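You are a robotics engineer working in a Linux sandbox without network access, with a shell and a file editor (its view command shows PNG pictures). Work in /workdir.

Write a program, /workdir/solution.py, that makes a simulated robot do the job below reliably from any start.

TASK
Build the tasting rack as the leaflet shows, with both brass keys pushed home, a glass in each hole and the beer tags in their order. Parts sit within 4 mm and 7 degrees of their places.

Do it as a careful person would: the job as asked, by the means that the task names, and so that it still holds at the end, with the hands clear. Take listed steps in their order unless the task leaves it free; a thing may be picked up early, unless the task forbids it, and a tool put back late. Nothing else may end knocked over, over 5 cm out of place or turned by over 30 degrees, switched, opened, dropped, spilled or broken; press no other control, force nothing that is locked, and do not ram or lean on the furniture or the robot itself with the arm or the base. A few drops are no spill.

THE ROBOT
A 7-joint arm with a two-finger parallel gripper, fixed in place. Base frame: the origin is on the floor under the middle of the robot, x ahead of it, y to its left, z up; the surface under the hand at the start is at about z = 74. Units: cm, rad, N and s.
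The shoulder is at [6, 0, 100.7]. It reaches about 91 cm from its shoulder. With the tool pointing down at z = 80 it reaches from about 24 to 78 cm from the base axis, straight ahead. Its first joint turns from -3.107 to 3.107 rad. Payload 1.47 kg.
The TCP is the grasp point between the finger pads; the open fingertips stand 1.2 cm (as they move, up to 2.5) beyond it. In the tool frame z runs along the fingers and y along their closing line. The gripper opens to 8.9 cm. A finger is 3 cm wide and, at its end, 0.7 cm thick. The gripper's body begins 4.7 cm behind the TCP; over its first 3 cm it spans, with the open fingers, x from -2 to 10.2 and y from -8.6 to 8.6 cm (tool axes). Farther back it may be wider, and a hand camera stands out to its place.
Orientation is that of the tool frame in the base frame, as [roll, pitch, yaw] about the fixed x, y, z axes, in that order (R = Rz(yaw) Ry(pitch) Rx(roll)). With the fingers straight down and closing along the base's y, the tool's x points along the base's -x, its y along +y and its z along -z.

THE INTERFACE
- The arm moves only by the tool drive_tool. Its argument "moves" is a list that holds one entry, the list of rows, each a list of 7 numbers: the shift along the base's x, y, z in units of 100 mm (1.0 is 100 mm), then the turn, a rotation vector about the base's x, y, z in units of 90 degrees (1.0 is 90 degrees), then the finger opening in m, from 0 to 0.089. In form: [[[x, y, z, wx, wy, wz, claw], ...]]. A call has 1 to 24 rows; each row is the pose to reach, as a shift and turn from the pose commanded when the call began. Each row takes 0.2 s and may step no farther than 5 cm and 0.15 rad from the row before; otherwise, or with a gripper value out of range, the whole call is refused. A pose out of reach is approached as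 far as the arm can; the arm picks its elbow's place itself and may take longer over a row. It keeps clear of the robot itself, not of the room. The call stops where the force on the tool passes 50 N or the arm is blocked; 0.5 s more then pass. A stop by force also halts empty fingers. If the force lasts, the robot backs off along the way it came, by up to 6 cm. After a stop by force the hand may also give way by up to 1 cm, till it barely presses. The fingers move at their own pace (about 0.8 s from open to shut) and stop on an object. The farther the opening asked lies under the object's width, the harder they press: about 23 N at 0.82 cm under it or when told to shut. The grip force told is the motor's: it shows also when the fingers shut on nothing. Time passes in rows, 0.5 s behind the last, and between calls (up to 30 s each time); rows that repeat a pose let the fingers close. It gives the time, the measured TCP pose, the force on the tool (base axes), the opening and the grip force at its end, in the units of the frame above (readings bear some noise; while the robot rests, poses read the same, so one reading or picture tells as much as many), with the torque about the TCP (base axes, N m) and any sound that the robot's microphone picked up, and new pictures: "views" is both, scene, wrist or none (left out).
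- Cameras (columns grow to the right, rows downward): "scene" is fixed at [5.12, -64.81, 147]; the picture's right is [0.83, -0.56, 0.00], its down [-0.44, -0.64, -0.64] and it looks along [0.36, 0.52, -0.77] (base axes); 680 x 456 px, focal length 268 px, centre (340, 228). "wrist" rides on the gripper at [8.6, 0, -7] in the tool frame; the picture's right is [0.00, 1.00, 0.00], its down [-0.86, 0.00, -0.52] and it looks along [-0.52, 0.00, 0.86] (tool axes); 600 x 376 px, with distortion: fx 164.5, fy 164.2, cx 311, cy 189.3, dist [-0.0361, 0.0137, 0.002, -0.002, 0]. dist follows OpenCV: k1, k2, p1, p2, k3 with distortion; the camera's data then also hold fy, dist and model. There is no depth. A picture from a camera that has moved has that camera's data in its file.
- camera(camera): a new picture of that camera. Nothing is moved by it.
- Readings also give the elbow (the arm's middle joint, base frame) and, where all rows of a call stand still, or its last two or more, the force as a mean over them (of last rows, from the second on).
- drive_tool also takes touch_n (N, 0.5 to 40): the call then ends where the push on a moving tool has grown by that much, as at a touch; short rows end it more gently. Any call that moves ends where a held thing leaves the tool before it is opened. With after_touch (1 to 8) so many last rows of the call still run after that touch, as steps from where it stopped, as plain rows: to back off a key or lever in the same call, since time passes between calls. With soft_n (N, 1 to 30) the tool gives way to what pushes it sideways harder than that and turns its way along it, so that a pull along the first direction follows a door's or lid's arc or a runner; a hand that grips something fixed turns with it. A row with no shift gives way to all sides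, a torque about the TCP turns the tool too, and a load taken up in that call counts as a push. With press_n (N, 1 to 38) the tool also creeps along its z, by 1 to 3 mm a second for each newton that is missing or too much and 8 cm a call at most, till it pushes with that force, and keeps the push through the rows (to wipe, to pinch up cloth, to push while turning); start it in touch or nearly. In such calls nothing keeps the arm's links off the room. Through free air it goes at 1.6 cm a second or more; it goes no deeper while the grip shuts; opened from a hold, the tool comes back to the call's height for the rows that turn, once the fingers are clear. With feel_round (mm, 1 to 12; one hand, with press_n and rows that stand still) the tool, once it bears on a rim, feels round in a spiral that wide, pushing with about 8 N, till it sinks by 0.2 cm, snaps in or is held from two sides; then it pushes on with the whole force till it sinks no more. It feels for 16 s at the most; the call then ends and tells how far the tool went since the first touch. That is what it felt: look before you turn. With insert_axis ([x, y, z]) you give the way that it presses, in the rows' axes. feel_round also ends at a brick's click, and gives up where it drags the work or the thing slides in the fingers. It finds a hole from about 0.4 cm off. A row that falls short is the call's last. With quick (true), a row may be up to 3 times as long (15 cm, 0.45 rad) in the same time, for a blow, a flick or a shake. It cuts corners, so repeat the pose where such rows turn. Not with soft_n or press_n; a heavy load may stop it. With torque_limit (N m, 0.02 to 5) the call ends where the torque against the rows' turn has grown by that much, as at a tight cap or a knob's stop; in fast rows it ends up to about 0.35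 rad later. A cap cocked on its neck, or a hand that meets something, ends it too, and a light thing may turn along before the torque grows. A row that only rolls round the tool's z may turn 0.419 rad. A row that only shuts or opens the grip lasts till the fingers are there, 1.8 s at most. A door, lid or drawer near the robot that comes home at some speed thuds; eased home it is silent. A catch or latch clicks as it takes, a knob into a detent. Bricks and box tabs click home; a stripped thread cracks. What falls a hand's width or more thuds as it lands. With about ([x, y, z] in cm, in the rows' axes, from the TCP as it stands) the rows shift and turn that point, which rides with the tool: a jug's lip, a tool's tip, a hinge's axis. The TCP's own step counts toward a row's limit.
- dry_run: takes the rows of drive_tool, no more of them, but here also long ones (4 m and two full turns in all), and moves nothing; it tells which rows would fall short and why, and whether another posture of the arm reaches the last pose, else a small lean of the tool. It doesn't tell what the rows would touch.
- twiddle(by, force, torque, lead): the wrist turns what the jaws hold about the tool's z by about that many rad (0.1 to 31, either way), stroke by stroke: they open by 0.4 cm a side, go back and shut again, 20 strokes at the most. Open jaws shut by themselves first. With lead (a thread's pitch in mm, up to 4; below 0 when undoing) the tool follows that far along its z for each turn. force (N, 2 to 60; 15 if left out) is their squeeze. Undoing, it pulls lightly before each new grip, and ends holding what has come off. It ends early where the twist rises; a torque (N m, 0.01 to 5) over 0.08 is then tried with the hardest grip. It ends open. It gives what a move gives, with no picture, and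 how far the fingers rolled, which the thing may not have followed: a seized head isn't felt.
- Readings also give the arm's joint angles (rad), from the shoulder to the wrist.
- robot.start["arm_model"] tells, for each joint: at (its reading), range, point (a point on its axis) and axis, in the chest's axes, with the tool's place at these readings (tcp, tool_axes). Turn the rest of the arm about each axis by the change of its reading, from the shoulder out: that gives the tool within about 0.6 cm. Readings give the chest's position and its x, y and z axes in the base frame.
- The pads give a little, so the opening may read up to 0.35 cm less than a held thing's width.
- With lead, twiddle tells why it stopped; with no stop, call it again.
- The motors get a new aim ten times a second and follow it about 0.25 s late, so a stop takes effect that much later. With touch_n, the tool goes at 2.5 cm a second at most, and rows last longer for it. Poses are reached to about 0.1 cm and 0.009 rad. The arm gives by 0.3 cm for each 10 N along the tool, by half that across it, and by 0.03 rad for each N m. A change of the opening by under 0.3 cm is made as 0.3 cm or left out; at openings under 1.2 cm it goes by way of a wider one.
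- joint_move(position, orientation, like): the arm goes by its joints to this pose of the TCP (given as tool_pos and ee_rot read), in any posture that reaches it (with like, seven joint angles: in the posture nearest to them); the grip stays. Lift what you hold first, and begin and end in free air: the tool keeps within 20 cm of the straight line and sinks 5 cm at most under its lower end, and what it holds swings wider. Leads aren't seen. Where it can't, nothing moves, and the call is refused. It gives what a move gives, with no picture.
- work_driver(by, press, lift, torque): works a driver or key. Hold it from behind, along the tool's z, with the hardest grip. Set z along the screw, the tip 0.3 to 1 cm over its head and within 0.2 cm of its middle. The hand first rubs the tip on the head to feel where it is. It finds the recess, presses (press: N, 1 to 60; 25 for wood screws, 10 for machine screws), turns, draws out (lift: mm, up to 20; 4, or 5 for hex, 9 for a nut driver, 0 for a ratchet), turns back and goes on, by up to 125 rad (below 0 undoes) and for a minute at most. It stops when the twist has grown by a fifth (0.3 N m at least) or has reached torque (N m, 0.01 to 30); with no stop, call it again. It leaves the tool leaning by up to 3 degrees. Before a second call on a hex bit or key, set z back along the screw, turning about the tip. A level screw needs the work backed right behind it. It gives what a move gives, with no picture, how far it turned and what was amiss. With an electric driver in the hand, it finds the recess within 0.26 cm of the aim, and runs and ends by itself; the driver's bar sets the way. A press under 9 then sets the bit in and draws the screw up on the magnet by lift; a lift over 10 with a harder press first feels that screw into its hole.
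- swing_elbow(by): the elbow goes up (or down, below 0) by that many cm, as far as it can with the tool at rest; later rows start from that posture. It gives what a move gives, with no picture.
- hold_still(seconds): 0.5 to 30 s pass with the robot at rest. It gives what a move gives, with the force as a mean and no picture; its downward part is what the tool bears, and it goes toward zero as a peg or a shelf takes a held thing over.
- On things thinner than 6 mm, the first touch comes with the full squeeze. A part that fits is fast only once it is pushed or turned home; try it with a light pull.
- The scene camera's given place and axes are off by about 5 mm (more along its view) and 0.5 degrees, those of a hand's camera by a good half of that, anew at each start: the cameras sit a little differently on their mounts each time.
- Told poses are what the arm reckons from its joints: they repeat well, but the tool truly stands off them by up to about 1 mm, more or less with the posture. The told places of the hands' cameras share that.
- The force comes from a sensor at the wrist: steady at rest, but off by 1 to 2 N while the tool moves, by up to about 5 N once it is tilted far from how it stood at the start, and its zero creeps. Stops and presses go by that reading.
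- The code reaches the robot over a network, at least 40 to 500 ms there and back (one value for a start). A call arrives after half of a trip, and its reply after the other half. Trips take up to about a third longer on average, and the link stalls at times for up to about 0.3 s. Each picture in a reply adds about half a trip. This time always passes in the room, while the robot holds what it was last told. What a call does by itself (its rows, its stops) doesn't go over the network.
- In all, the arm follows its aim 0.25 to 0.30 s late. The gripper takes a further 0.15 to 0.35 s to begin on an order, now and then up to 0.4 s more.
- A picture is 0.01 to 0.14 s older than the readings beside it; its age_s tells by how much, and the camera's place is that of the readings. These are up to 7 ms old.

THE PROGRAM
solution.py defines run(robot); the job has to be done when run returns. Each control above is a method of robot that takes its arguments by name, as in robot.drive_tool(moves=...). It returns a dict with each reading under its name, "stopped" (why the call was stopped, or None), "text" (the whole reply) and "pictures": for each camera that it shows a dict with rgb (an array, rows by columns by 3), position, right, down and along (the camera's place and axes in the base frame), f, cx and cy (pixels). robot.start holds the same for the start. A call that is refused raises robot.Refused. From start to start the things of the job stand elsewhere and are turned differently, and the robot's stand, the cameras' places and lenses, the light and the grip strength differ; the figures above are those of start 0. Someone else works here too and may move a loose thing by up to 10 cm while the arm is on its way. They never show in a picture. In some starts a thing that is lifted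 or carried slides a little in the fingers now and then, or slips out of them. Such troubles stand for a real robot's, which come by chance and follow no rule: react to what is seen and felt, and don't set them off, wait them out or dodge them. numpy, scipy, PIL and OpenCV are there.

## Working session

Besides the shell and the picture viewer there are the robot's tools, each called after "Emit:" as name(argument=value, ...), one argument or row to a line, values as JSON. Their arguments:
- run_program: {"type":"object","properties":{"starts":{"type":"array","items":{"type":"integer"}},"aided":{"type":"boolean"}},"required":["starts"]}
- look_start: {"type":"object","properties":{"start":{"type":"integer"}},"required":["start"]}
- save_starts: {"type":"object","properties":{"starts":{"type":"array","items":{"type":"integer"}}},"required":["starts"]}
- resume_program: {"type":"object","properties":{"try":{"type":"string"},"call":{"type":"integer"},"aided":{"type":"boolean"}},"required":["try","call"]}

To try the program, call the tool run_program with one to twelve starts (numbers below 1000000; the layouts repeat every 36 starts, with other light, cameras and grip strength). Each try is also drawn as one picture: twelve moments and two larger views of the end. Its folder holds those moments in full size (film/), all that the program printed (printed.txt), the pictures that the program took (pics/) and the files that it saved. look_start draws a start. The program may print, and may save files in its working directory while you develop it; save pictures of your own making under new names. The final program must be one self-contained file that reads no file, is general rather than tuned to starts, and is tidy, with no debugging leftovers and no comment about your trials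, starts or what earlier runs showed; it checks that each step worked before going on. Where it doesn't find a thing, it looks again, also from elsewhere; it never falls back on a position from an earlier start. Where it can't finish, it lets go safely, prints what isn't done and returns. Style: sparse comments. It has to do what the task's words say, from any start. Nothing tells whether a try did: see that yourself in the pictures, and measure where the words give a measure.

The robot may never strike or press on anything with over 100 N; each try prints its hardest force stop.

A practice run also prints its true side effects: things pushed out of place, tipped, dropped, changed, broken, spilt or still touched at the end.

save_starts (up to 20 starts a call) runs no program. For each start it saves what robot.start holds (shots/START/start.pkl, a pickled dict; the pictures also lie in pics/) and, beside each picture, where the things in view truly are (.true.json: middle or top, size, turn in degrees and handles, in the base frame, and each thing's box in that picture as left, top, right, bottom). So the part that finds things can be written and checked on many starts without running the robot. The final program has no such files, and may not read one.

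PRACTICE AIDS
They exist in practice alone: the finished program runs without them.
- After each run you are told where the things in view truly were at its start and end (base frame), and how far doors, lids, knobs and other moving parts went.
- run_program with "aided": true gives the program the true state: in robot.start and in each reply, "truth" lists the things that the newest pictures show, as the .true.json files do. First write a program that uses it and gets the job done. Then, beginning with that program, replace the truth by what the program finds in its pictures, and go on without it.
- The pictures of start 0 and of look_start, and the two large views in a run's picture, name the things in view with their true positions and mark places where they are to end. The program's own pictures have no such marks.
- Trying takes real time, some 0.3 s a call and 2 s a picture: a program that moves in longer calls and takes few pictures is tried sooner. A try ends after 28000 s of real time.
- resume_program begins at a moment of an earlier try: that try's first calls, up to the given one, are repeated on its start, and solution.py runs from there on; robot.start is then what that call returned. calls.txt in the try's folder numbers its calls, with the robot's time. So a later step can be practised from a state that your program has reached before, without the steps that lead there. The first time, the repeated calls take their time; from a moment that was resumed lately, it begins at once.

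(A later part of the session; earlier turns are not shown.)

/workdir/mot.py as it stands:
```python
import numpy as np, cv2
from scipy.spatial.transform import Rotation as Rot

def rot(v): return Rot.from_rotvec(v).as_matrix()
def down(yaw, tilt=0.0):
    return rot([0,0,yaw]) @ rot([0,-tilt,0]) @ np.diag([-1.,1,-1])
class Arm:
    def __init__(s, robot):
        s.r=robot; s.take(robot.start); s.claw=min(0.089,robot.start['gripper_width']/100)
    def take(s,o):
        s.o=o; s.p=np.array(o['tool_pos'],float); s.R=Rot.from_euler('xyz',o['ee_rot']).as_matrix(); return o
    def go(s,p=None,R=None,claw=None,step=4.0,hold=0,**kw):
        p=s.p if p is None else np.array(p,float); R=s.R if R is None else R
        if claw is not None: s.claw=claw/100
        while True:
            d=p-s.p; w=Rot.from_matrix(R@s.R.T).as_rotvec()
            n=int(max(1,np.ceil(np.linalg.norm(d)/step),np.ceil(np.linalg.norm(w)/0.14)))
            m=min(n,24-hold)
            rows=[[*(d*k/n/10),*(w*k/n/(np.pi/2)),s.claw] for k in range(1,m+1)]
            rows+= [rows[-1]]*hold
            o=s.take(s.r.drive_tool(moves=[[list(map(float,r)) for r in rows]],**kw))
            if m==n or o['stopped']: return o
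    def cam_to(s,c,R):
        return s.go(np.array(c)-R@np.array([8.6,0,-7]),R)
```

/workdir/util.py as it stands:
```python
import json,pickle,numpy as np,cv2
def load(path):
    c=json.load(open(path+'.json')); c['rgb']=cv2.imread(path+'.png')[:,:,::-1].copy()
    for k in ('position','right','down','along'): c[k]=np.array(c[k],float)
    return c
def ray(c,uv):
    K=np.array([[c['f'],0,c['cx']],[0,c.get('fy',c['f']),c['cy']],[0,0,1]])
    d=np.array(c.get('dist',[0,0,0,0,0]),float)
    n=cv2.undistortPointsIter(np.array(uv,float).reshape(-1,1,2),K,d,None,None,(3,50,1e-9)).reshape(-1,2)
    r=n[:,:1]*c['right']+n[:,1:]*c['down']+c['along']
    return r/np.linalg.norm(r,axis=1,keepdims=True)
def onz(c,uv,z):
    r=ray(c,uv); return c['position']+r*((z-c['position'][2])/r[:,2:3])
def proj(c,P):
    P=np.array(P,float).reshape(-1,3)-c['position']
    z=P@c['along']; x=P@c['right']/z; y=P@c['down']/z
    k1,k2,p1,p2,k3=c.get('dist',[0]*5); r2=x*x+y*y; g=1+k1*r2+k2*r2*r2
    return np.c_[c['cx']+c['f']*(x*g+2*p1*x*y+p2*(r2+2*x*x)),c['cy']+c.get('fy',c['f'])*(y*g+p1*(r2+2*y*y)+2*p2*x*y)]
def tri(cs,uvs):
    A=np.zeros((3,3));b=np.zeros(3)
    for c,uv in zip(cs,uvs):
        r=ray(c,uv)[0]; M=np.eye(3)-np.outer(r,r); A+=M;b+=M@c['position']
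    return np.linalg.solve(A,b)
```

View /workdir/v/a.png

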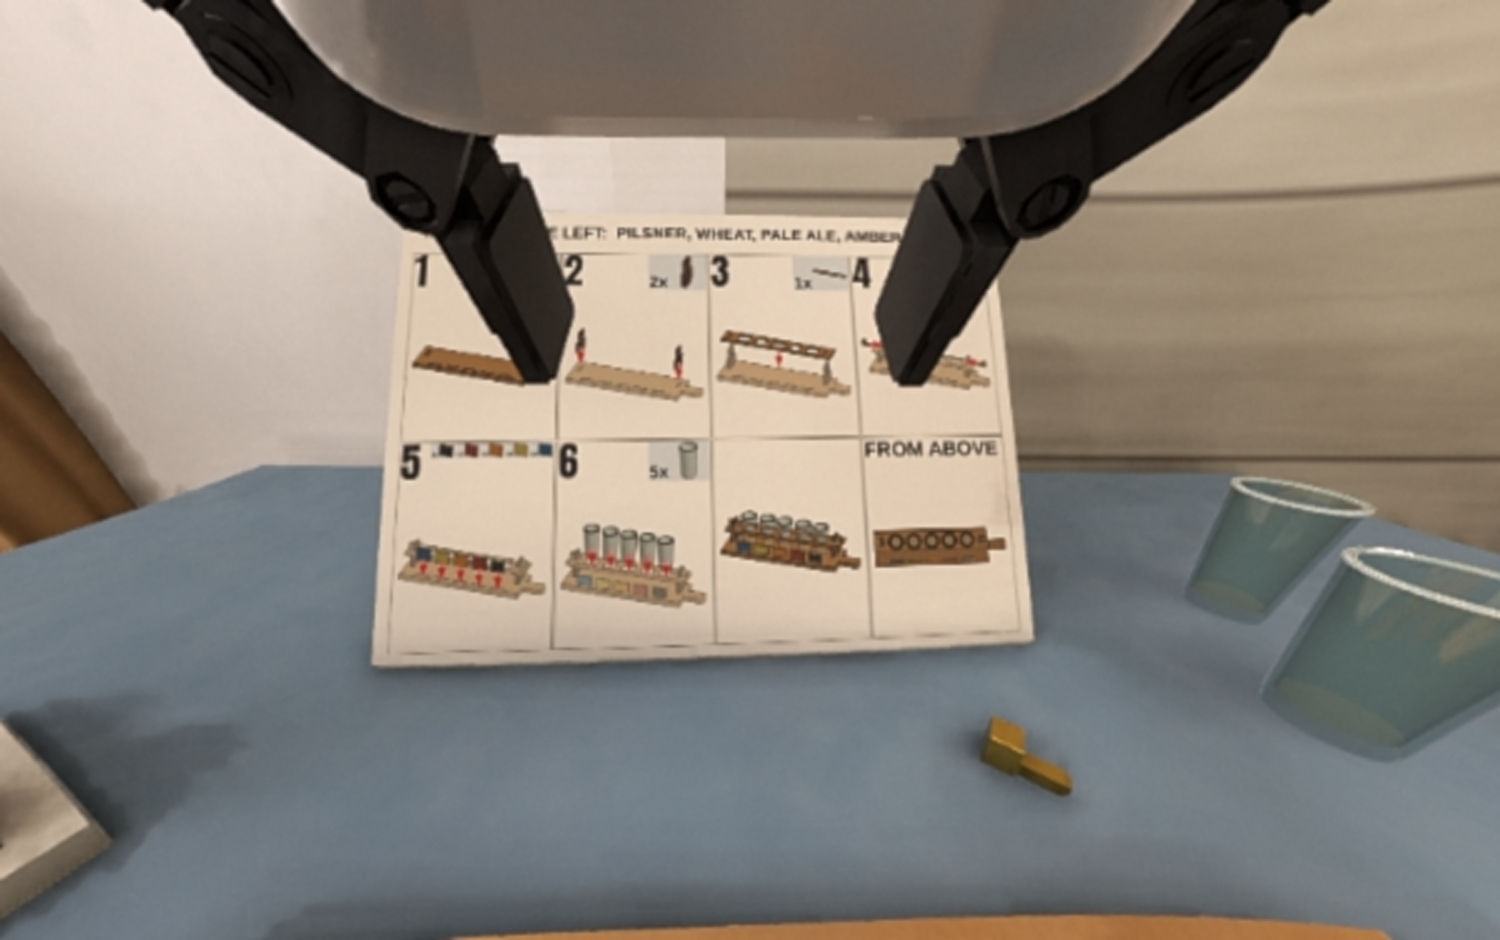

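View /workdir/v/b.png

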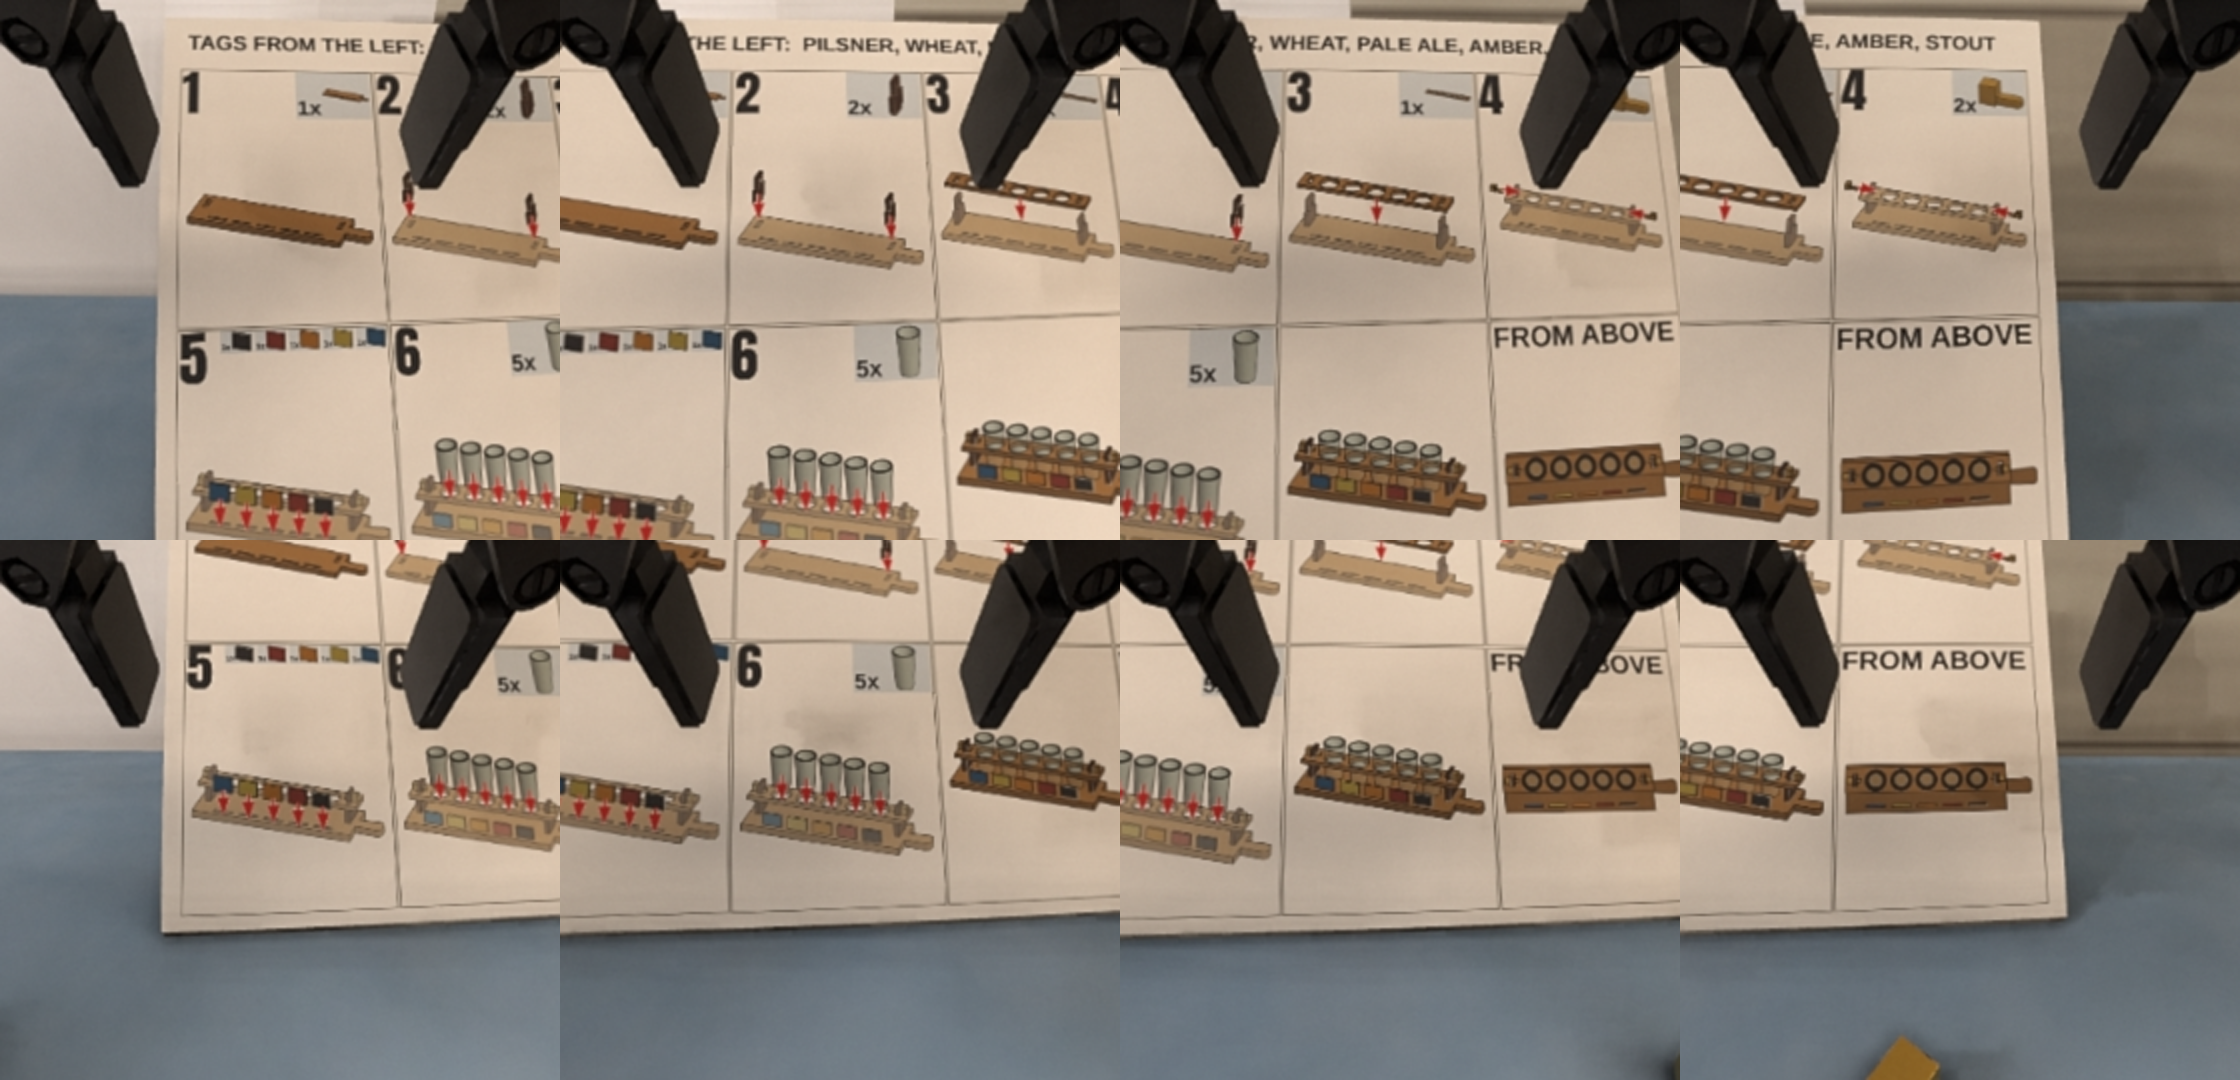

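```bash
cd /workdir; cat mot.py > solution.py; cat >> solution.py <<'E'
def run(robot):
    a=Arm(robot)
    def view(t,yaw,el,d,name):
        # camera looks at t from distance d, along heading yaw, el degrees from straight down
        R=down(np.radians(yaw),np.radians(el-31.2))
        al=R@np.array([-0.5179,0,0.8554])
        c=np.array(t)-al*d
        p=c-R@np.array([8.6,0,-7])
        a.go([a.p[0],a.p[1],max(a.p[2],93)])
        a.go([p[0],p[1],max(p[2],93)],R)
        o=a.go(p,R); robot.hold_still(seconds=0.5)
        robot.camera(camera='wrist'); print(name,o['stopped'],np.round(a.p,1),np.round(a.p-p,1),o['joint angles'])
    view([46.3,2,76],0,0,24,'paddle top')
    view([46,17,76],0,0,14,'paddle left')
    view([47,-13,76],0,0,14,'paddle right')
    view([44,2,76],0,0,14,'paddle mid')
    view([42,-16,75],0,55,16,'paddle side')
    view([35.6,-21.8,75],0,0,13,'key top')
    view([33.6,-21.8,75],15,50,15,'key side')
    view([30.3,26,75],0,0,14,'deck left')
    view([30.3,11,75],0,0,14,'deck mid')
    view([30.3,-3,75],0,0,14,'deck right')
    view([47,42,78],67,0,19,'block top')
    view([47,42,78],67,45,19,'block front')
    view([52,42,80],67,60,18,'block front2')
    view([44,44,78],-23,50,19,'block side')
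    view([46,46,78],20,50,19,'block diag')
    view([53,39,77],110,50,18,'block diag2')
E
```

```text
(no output)
```

Emit:
run_program(
  starts=[0],
  aided=true,
)

```text
start 0: the program ran to its end; ended at 87 s after 80 calls; force stops 0; side effects: none; picture: runs/005_start0/film.png
truly, at the start (base frame, cm): flight paddle middle [46.3, 2.3, 75.1], turned -88.0 degrees; rack leg middle [45.8, 49.1, 78.9], turned -113.0 degrees; brass key middle [58.2, -7.0, 74.9], turned 56.0 degrees; rack leg middle [55.0, 45.2, 78.9], turned -113.0 degrees; brass key middle [35.6, -21.8, 74.9], turned 105.0 degrees; glass deck middle [30.3, 11.6, 74.6], turned -91.0 degrees; flight glass middle [46.2, -38.6, 78.8], turned -157.0 degrees; pilsner tag middle [51.6, 39.0, 76.6], turned -113.0 degrees; flight glass middle [26.7, -28.9, 78.8], turned 7.0 degrees; wheat tag middle [40.0, 43.9, 76.6], turned -113.0 degrees; flight glass middle [48.3, -28.6, 78.8], turned -18.0 degrees; pale ale tag middle [55.4, 37.4, 76.6], turned -113.0 degrees; flight glass middle [69.9, -29.8, 78.8], turned -89.0 degrees; amber tag middle [43.8, 42.3, 76.6], turned -113.0 degrees; flight glass middle [61.2, -25.0, 78.8], turned 139.0 degrees; stout tag middle [47.7, 40.7, 76.6], turned -113.0 degrees
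truly, at the end (base frame, cm): flight paddle middle [46.3, 2.3, 75.1], turned -88.0 degrees; rack leg middle [45.8, 49.1, 78.9], turned -113.0 degrees; brass key middle [58.2, -7.0, 74.9], turned 56.0 degrees; rack leg middle [55.0, 45.2, 78.9], turned -113.0 degrees; brass key middle [35.6, -21.8, 74.9], turned 105.0 degrees; glass deck middle [30.3, 11.6, 74.6], turned -91.0 degrees; flight glass middle [46.2, -38.6, 78.8], turned -157.0 degrees; pilsner tag middle [51.6, 39.0, 76.6], turned -113.0 degrees; flight glass middle [26.7, -28.9, 78.8], turned 7.0 degrees; wheat tag middle [40.0, 43.9, 76.6], turned -113.0 degrees; flight glass middle [48.3, -28.6, 78.8], turned -18.0 degrees; pale ale tag middle [55.4, 37.4, 76.6], turned -113.0 degrees; flight glass middle [69.9, -29.8, 78.8], turned -89.0 degrees; amber tag middle [43.8, 42.3, 76.6], turned -113.0 degrees; flight glass middle [61.2, -25.0, 78.8], turned 139.0 degrees; stout tag middle [47.7, 40.7, 76.6], turned -113.0 degrees
paddle top None [50.   2.1 89.6] [-0.1  0.1  0. ] [-2.168, -0.956, 1.784, 1.625, 0.684, 1.841, 2.616]
paddle left None [49.8 16.9 79.6] [ 0.  -0.1  0. ] [-2.019, -1.124, 1.92, 1.576, 0.944, 1.782, 2.85]
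paddle right None [ 50.6 -13.1  79.6] [-0.1 -0.1 -0. ] [-2.512, -1.136, 1.92, 1.609, 0.726, 1.625, 2.377]
paddle mid None [47.8  2.1 79.6] [0.  0.1 0. ] [-2.129, -1.073, 1.874, 1.801, 0.813, 1.658, 2.564]
paddle side None [ 39.6 -16.   81.3] [ 0. -0.  0.] [-1.726, -0.49, 1.349, 2.74, 1.499, 0.6, 1.496]
key top None [ 39.4 -21.8  77.5] [ 0.   0.  -0.1] [-2.571, -0.923, 1.99, 2.011, 0.545, 1.279, 2.224]
key side None [ 32.5 -22.2  80.8] [-0.  -0.1  0.1] [-1.66, -0.232, 0.922, 2.749, 0.965, 0.564, 1.304]
deck left None [34.  26.  78.5] [ 0.  -0.1 -0. ] [-1.388, -1.241, 1.677, 2.04, 1.192, 1.864, 2.899]
deck mid None [34.  11.  78.5] [-0. -0. -0.] [-1.518, -1.161, 1.66, 2.276, 1.002, 1.709, 2.585]
deck right None [34.1 -3.  78.5] [ 0. -0. -0.] [-1.815, -1.031, 1.693, 2.36, 0.819, 1.475, 2.334]
block top None [46.6 39.4 92.8] [-1.8 -6.1  6.3] [-2.142, -1.237, 2.007, 0.372, 0.819, 2.234, 2.684]
block front None [45.7 38.8 86.7] [ 0.1 -0.  -0. ] [-1.215, -1.033, 1.644, 1.97, 1.316, 1.213, 1.944]
block front2 None [50.2 37.6 87. ] [ 0.1 -0.1 -0. ] [-1.304, -0.942, 1.709, 2.058, 1.59, 1.075, 1.667]
block side None [44.  42.4 93. ] [ 3.8 -3.2  6.7] [-1.096, -1.66, 1.203, 1.958, 1.59, 1.555, 3.06]
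block diag None [42.1 44.6 86.4] [-0. -0.  0.] [-1.059, -1.707, 1.318, 1.948, 1.669, 1.534, 2.951]
block diag2 None [54.2 35.7 84.6] [ 0.  -0.1 -0.1] [-1.689, -1.438, 1.475, 1.634, 1.723, 1.824, 1.077]
```

```bash
cd /workdir; ls runs/005_start0/pics | grep wrist.png | tr '\n' ' '; python3 -c "
import cv2,numpy as np,glob
fs=sorted(glob.glob('runs/005_start0/pics/*wrist.png'))[1:]
ims=[cv2.imread(f)[::-1,::-1] for f in fs]
cv2.imwrite('v/a.png',np.vstack([np.hstack(ims[i:i+3]) for i in (0,3,6)]))
ims=[cv2.resize(i[70:376,100:500],None,fx=2,fy=2,interpolation=cv2.INTER_CUBIC) for i in ims[10:]]
cv2.imwrite('v/b.png',np.vstack([np.hstack(ims[i:i+2]) for i in (0,2,4)]))
"
```

```text
000_wrist.png 005_wrist.png 011_wrist.png 017_wrist.png 023_wrist.png 029_wrist.png 035_wrist.png 041_wrist.png 047_wrist.png 053_wrist.png 059_wrist.png 065_wrist.png 071_wrist.png 077_wrist.png 083_wrist.png 088_wrist.png 095_wrist.png 
```

View /workdir/v/a.png

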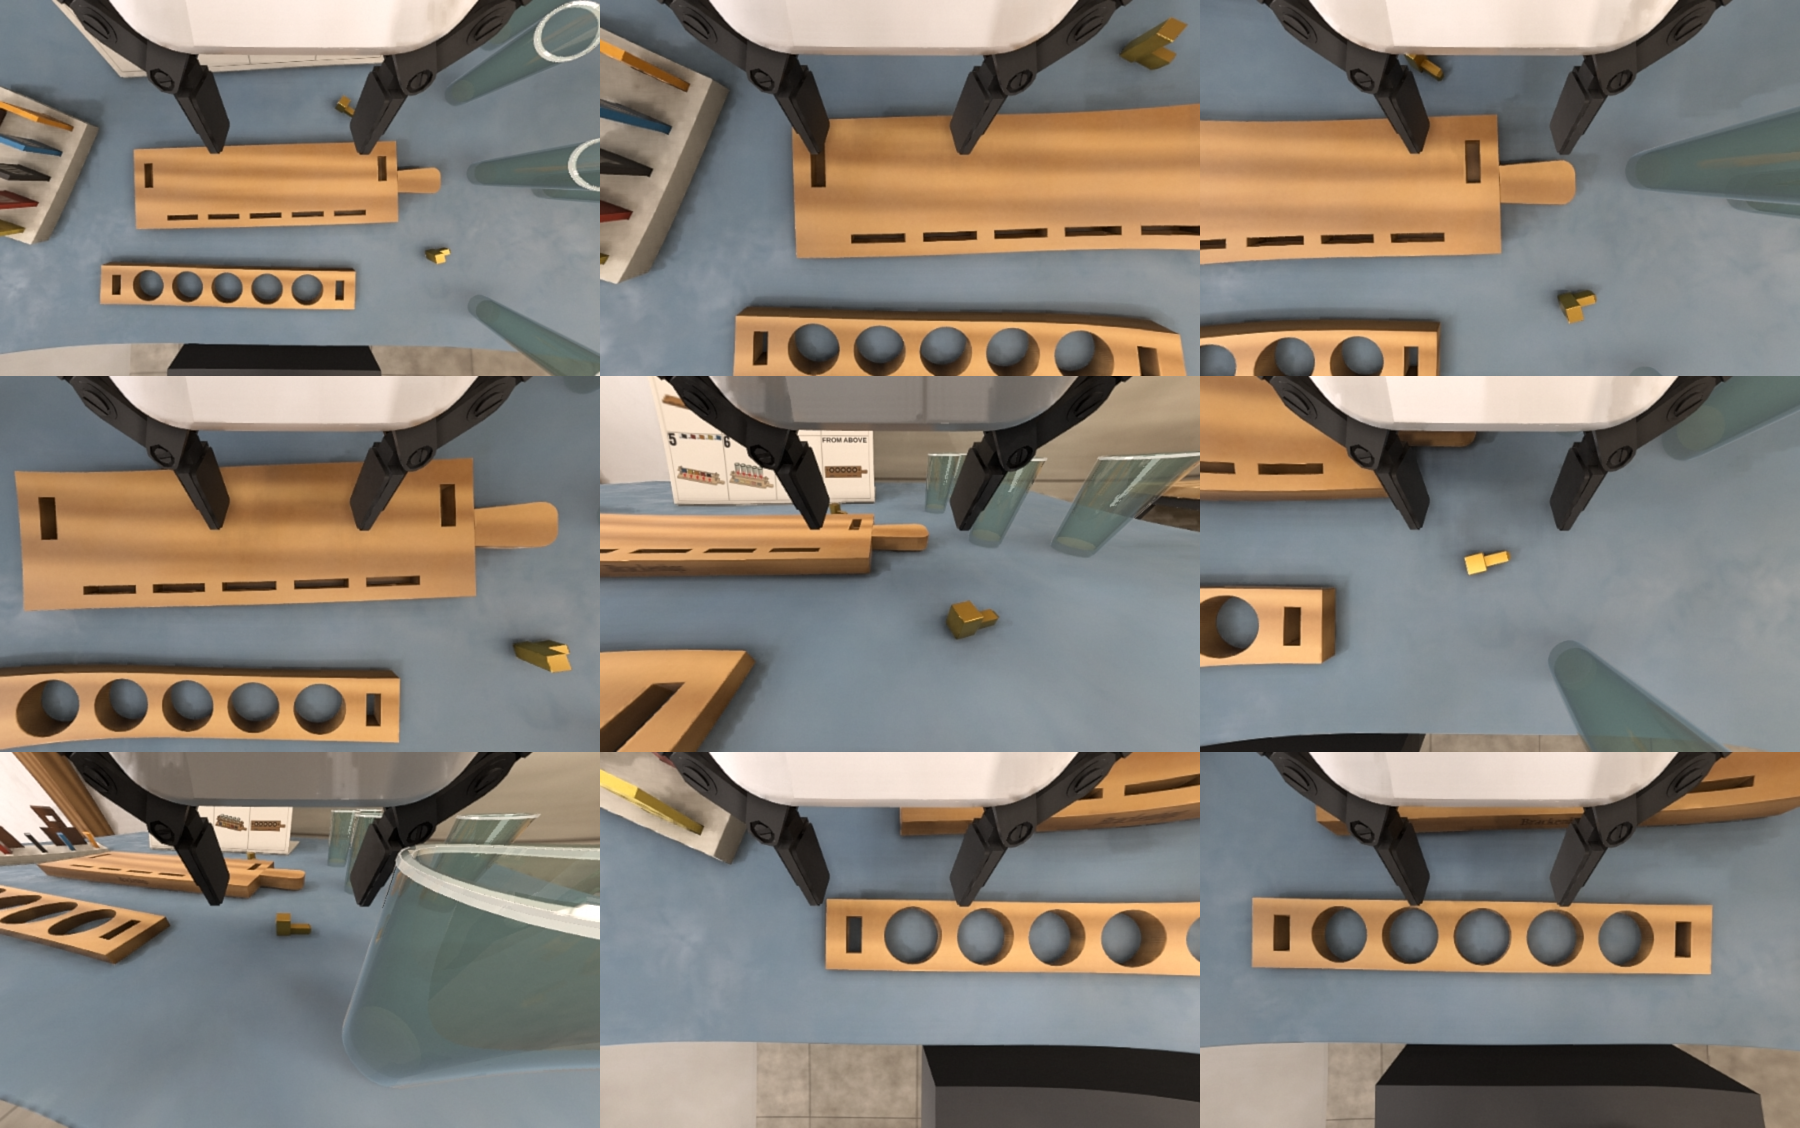

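View /workdir/v/b.png

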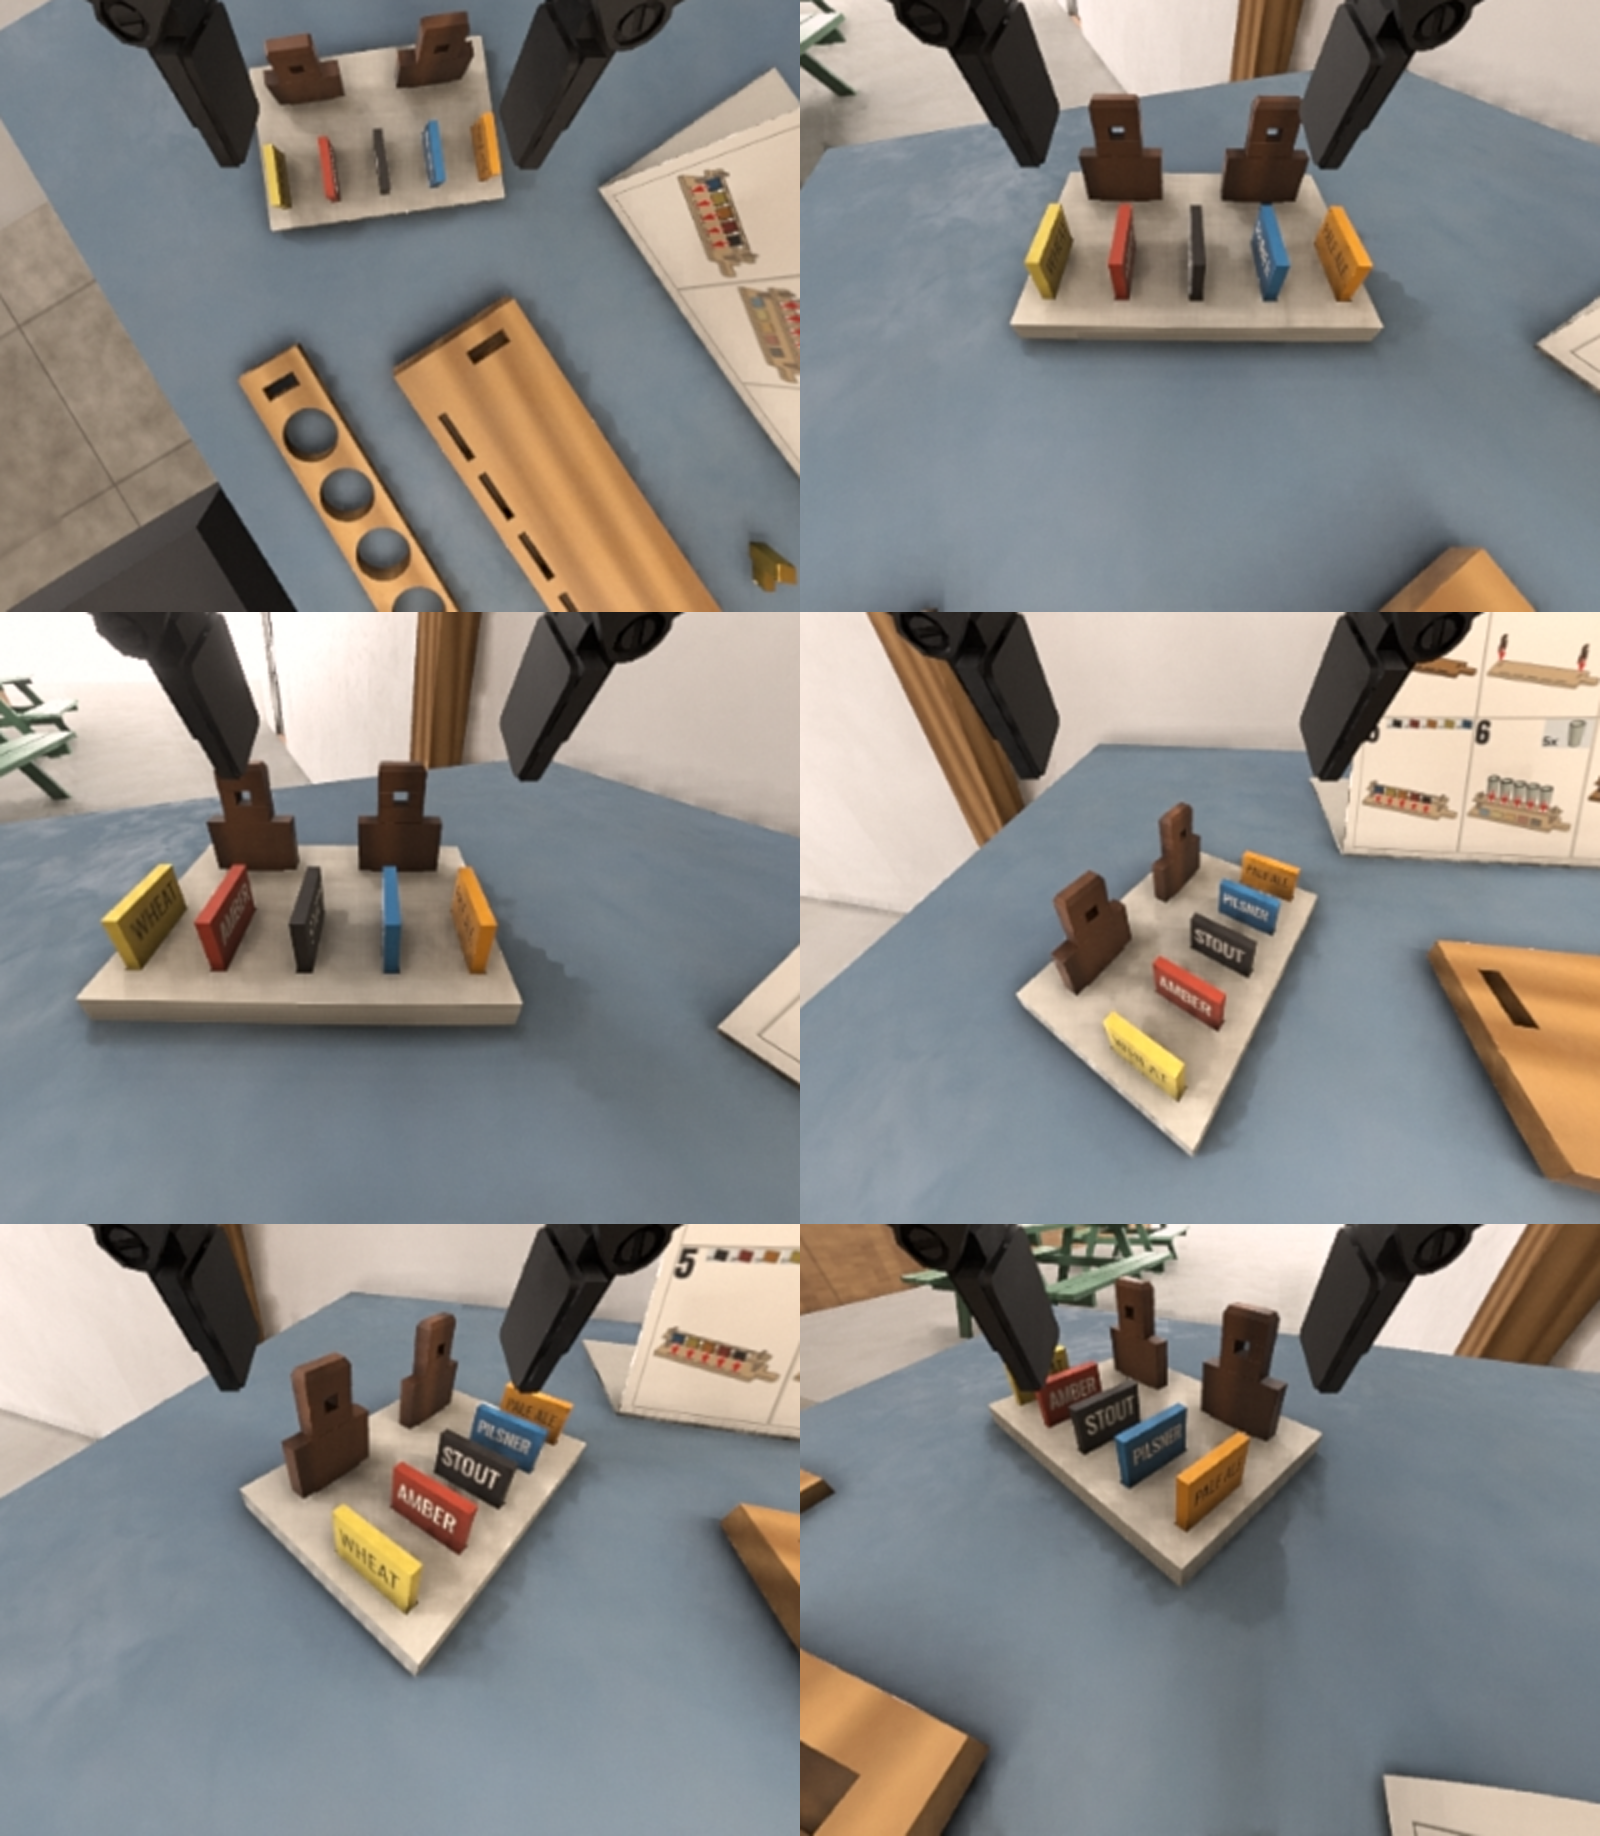

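```bash
cd /workdir; cat >> util.py <<'E'
def rect(c,o,u,v,ur,vr,s=40,grid=True):
    us=np.arange(ur[0],ur[1],1/s); vs=np.arange(vr[1],vr[0],-1/s)
    U,V=np.meshgrid(us,vs)
    P=np.array(o)+U.reshape(-1,1)*np.array(u)+V.reshape(-1,1)*np.array(v)
    q=proj(c,P).astype(np.float32).reshape(U.shape+(2,))
    im=cv2.remap(c['rgb'][:,:,::-1],q[...,0],q[...,1],cv2.INTER_CUBIC)
    if grid:
        for a in range(int(np.ceil(ur[0])),int(ur[1])+1):
            x=int(round((a-ur[0])*s)); cv2.putText(im,str(a),(x-6,12),0,0.4,(0,0,255),1)
            for b in range(int(np.ceil(vr[0])),int(vr[1])+1):
                y=int(round((vr[1]-b)*s)); cv2.drawMarker(im,(x,y),(0,255,0),0,5)
        for b in range(int(np.ceil(vr[0])),int(vr[1])+1):
            cv2.putText(im,str(b),(2,int((vr[1]-b)*s)+4),0,0.4,(0,0,255),1)
    return im
def ax(deg):
    a=np.radians(deg); return np.array([np.cos(a),np.sin(a),0]),np.array([-np.sin(a),np.cos(a),0])
E
python3 -c "
from util import *
d='runs/005_start0/pics/%03d_wrist'
u,v=ax(-88)
a=rect(load(d%23),[46.3,2.3,76.1],u,v,(-24,24),(-7,7))
u,v=ax(-91)
b=rect(load(d%53),[30.3,11.6,75.2],u,v,(-24,24),(-4,4))
u,v=ax(-23)
c=rect(load(d%77),np.array([55,45.2,74])+0.6*ax(-113)[0],u,[0,0,1],(-4,4),(0,10),60)
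e=rect(load(d%71),np.array([45.8,49.1,74])+0.6*ax(-113)[0],u,[0,0,1],(-4,4),(0,10),60)
u,v=ax(105)
k=rect(load(d%35),[35.6,-21.8,75.9],u,v,(-3,3),(-2,2),75)
k2=rect(load(d%35),[35.6,-21.8,75],u,v,(-3,3),(-2,2),75)
k3=rect(load(d%41),np.array([35.6,-21.8,74])+0.7*v,u,[0,0,1],(-3,3),(-1,3),75)
k4=rect(load(d%41),np.array([35.6,-21.8,74])+0.4*v,u,[0,0,1],(-3,3),(-1,3),75)
row=np.hstack([c,e,np.vstack([k,k2]),np.vstack([k3,k4])]); row=np.pad(row,((0,0),(0,a.shape[1]-row.shape[1]),(0,0)))
cv2.imwrite('v/a.png',np.vstack([a,b,row]))
"
```

```text
(no output)
```

View /workdir/v/a.png

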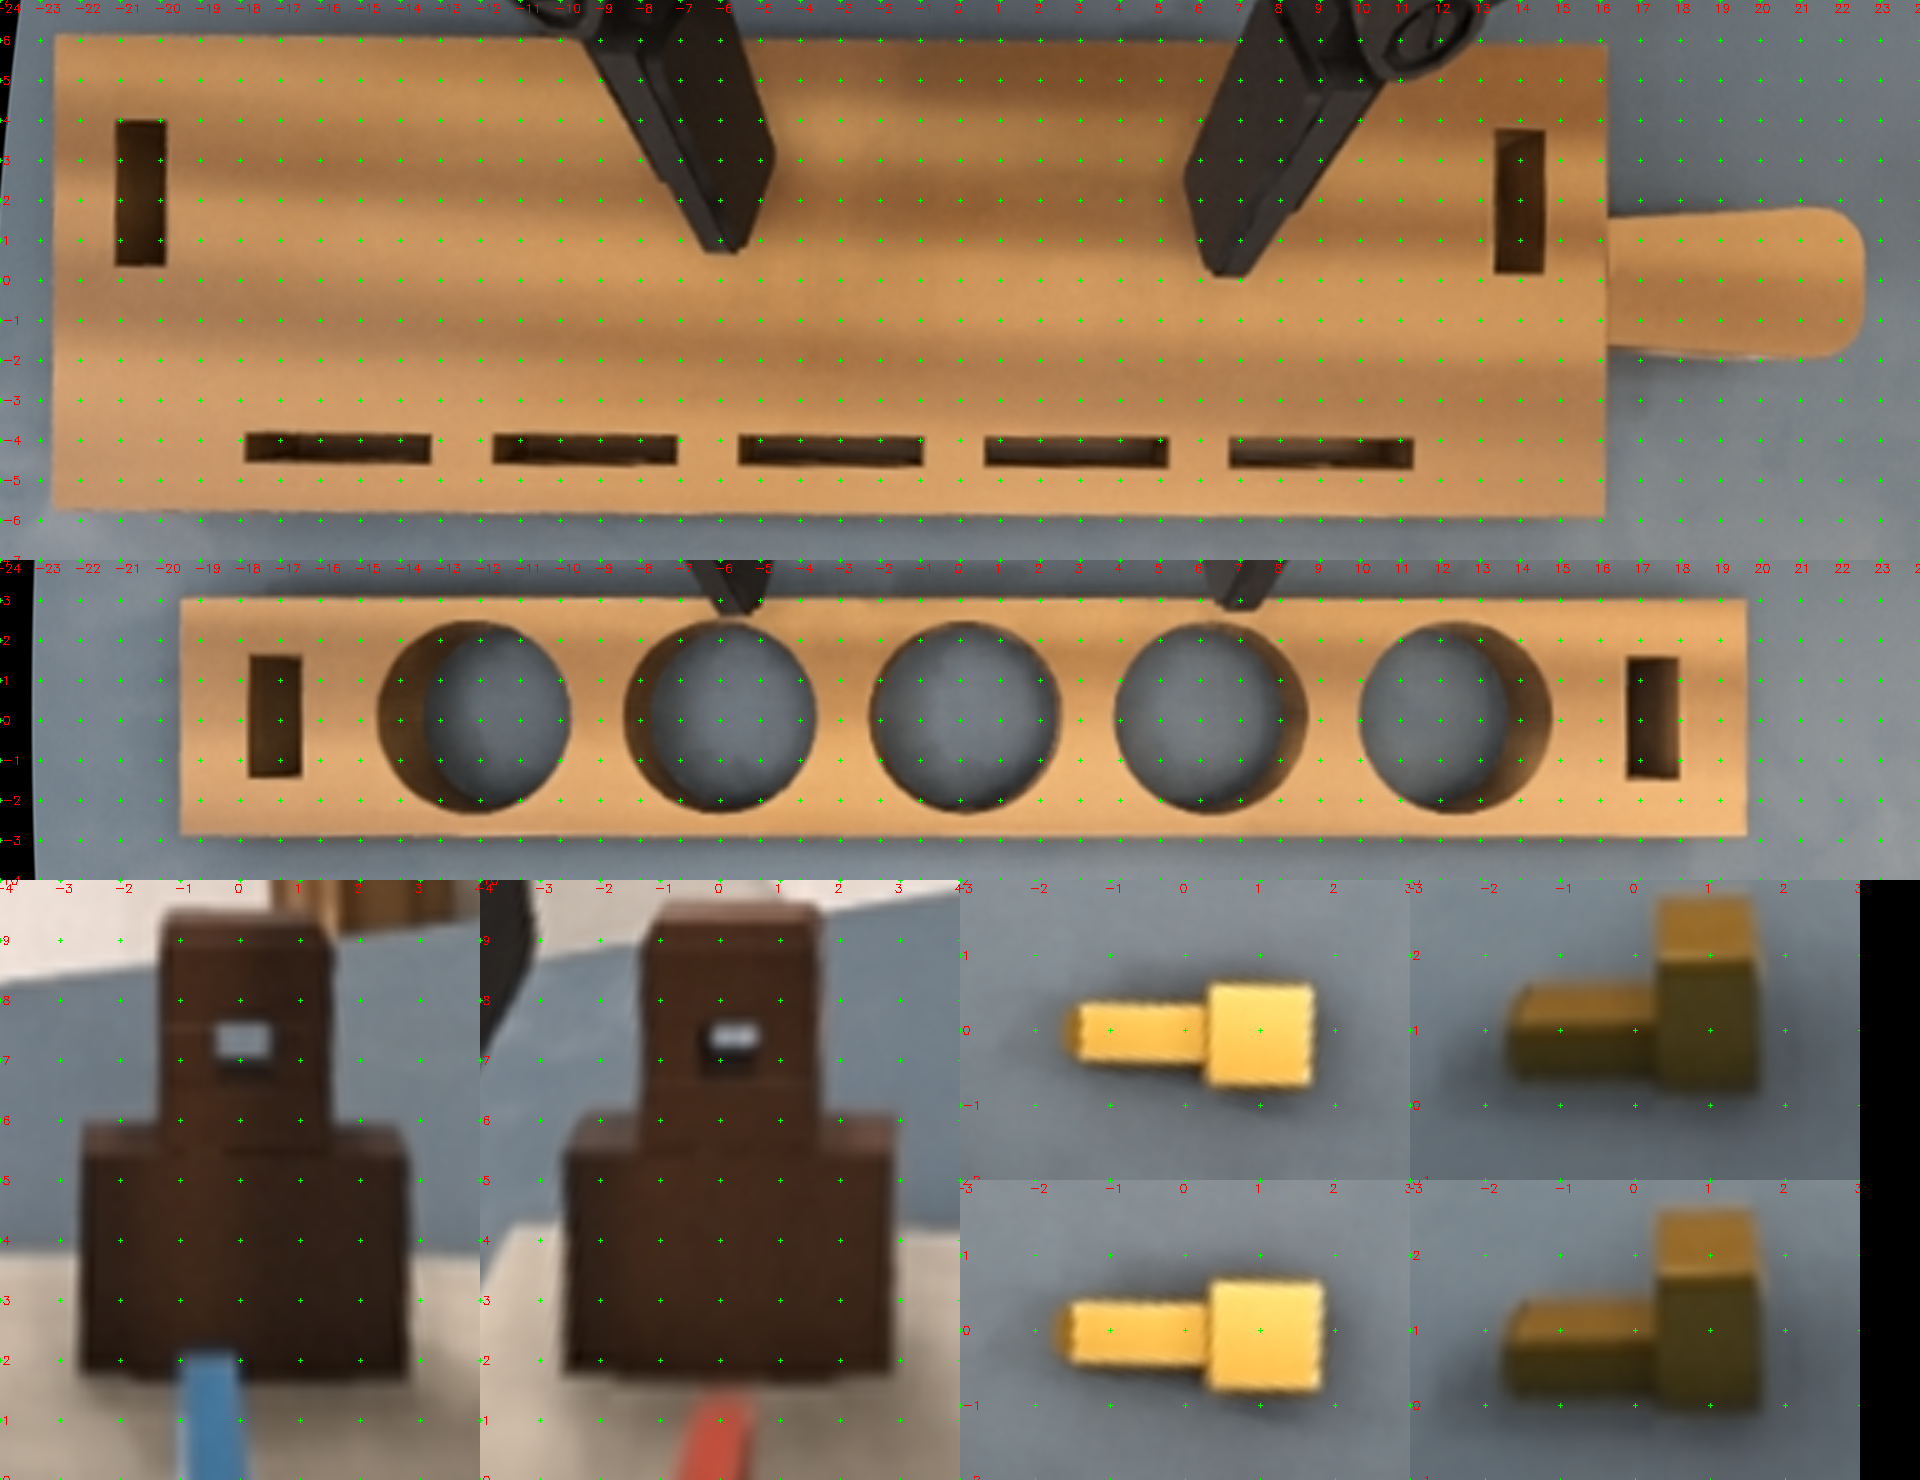

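```bash
cd /workdir; python3 -c "
import pickle,numpy as np,cv2
ims=[]
for s in range(12,36):
    d=pickle.load(open(f'shots/{s}/start.pkl','rb'))
    im=cv2.resize(d['pictures']['scene']['rgb'][:,:,::-1],None,fx=.5,fy=.5,interpolation=cv2.INTER_AREA)
    cv2.putText(im,str(s),(10,30),0,1,(0,0,255),2); ims.append(im)
cv2.imwrite('v/a.png',np.vstack([np.hstack(ims[i:i+6]) for i in range(0,24,6)]))
S=set()
for s in range(36):
    d=pickle.load(open(f'shots/{s}/start.pkl','rb')); w=d['pictures']['wrist']
    from scipy.spatial.transform import Rotation as R
    M=R.from_euler('xyz',d['ee_rot']).as_matrix()
    if s%4==0: print(s,w['f'],w['fy'],w['cx'],w['cy'],w['dist'],np.round(M.T@(w['position']-d['tool_pos']),2),np.round(M.T@w['along'],4),np.round(M.T@w['right'],4),d['joint angles'])
    S.add((w['f'],w['fy'],w['cx'],w['cy'],*w['dist']))
print(len(S))
"
```

```text
0 164.5 164.2 311.0 189.3 [-0.0361  0.0137  0.002  -0.002   0.    ] [ 8.7  -0.04 -6.98] [-5.179e-01  5.000e-04  8.554e-01] [ 8.e-04  1.e+00 -1.e-04] [-1.702, -0.831, 1.107, 2.115, 0.723, 1.503, 2.313]
4 164.5 164.2 311.0 189.3 [-0.0361  0.0137  0.002  -0.002   0.    ] [ 8.56 -0.   -6.97] [-5.176e-01  7.000e-04  8.557e-01] [-4.0e-04  1.0e+00 -1.1e-03] [1.602, -0.764, -1.087, 2.107, -0.665, 1.482, -2.412]
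8 164.5 164.2 311.0 189.3 [-0.0361  0.0137  0.002  -0.002   0.    ] [ 8.6   0.1  -6.96] [-0.5183 -0.0013  0.8552] [-1.e-03  1.e+00  9.e-04] [-0.571, 0.014, -0.04, 1.84, 0.0, 1.285, 2.532]
12 164.5 164.2 311.0 189.3 [-0.0361  0.0137  0.002  -0.002   0.    ] [ 8.65 -0.06 -6.99] [-5.160e-01  2.000e-04  8.566e-01] [-0.0012  1.     -0.0011] [1.51, -0.74, -0.892, 2.096, -0.553, 1.566, -2.372]
16 164.5 164.2 311.0 189.3 [-0.0361  0.0137  0.002  -0.002   0.    ] [ 8.67 -0.02 -6.94] [-5.179e-01  2.000e-04  8.554e-01] [-0.0017  1.     -0.0012] [-0.648, -0.26, 0.098, 1.99, 0.024, 1.41, 2.585]
20 164.5 164.2 311.0 189.3 [-0.0361  0.0137  0.002  -0.002   0.    ] [ 8.59  0.04 -6.95] [-0.5171  0.0009  0.8559] [-7.0e-04  1.0e+00 -1.5e-03] [-0.702, -0.017, -0.019, 1.841, 0.0, 1.318, 2.421]
24 164.5 164.2 311.0 189.3 [-0.0361  0.0137  0.002  -0.002   0.    ] [ 8.69 -0.02 -6.95] [-5.194e-01  7.000e-04  8.545e-01] [-4.0e-04  1.0e+00 -1.1e-03] [0.463, 0.024, 0.105, 1.93, -0.003, 1.187, -2.574]
28 164.5 164.2 311.0 189.3 [-0.0361  0.0137  0.002  -0.002   0.    ] [ 8.67  0.03 -6.94] [-0.5182 -0.0014  0.8553] [-1.8e-03  1.0e+00  5.0e-04] [0.606, 0.04, 0.08, 1.927, -0.003, 1.176, -2.452]
32 164.5 164.2 311.0 189.3 [-0.0361  0.0137  0.002  -0.002   0.    ] [ 8.69  0.04 -6.95] [-0.5168 -0.0012  0.8561] [-3.0e-04  1.0e+00  1.2e-03] [0.59, -0.023, 0.002, 1.962, 0.0, 1.201, -2.55]
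1
```

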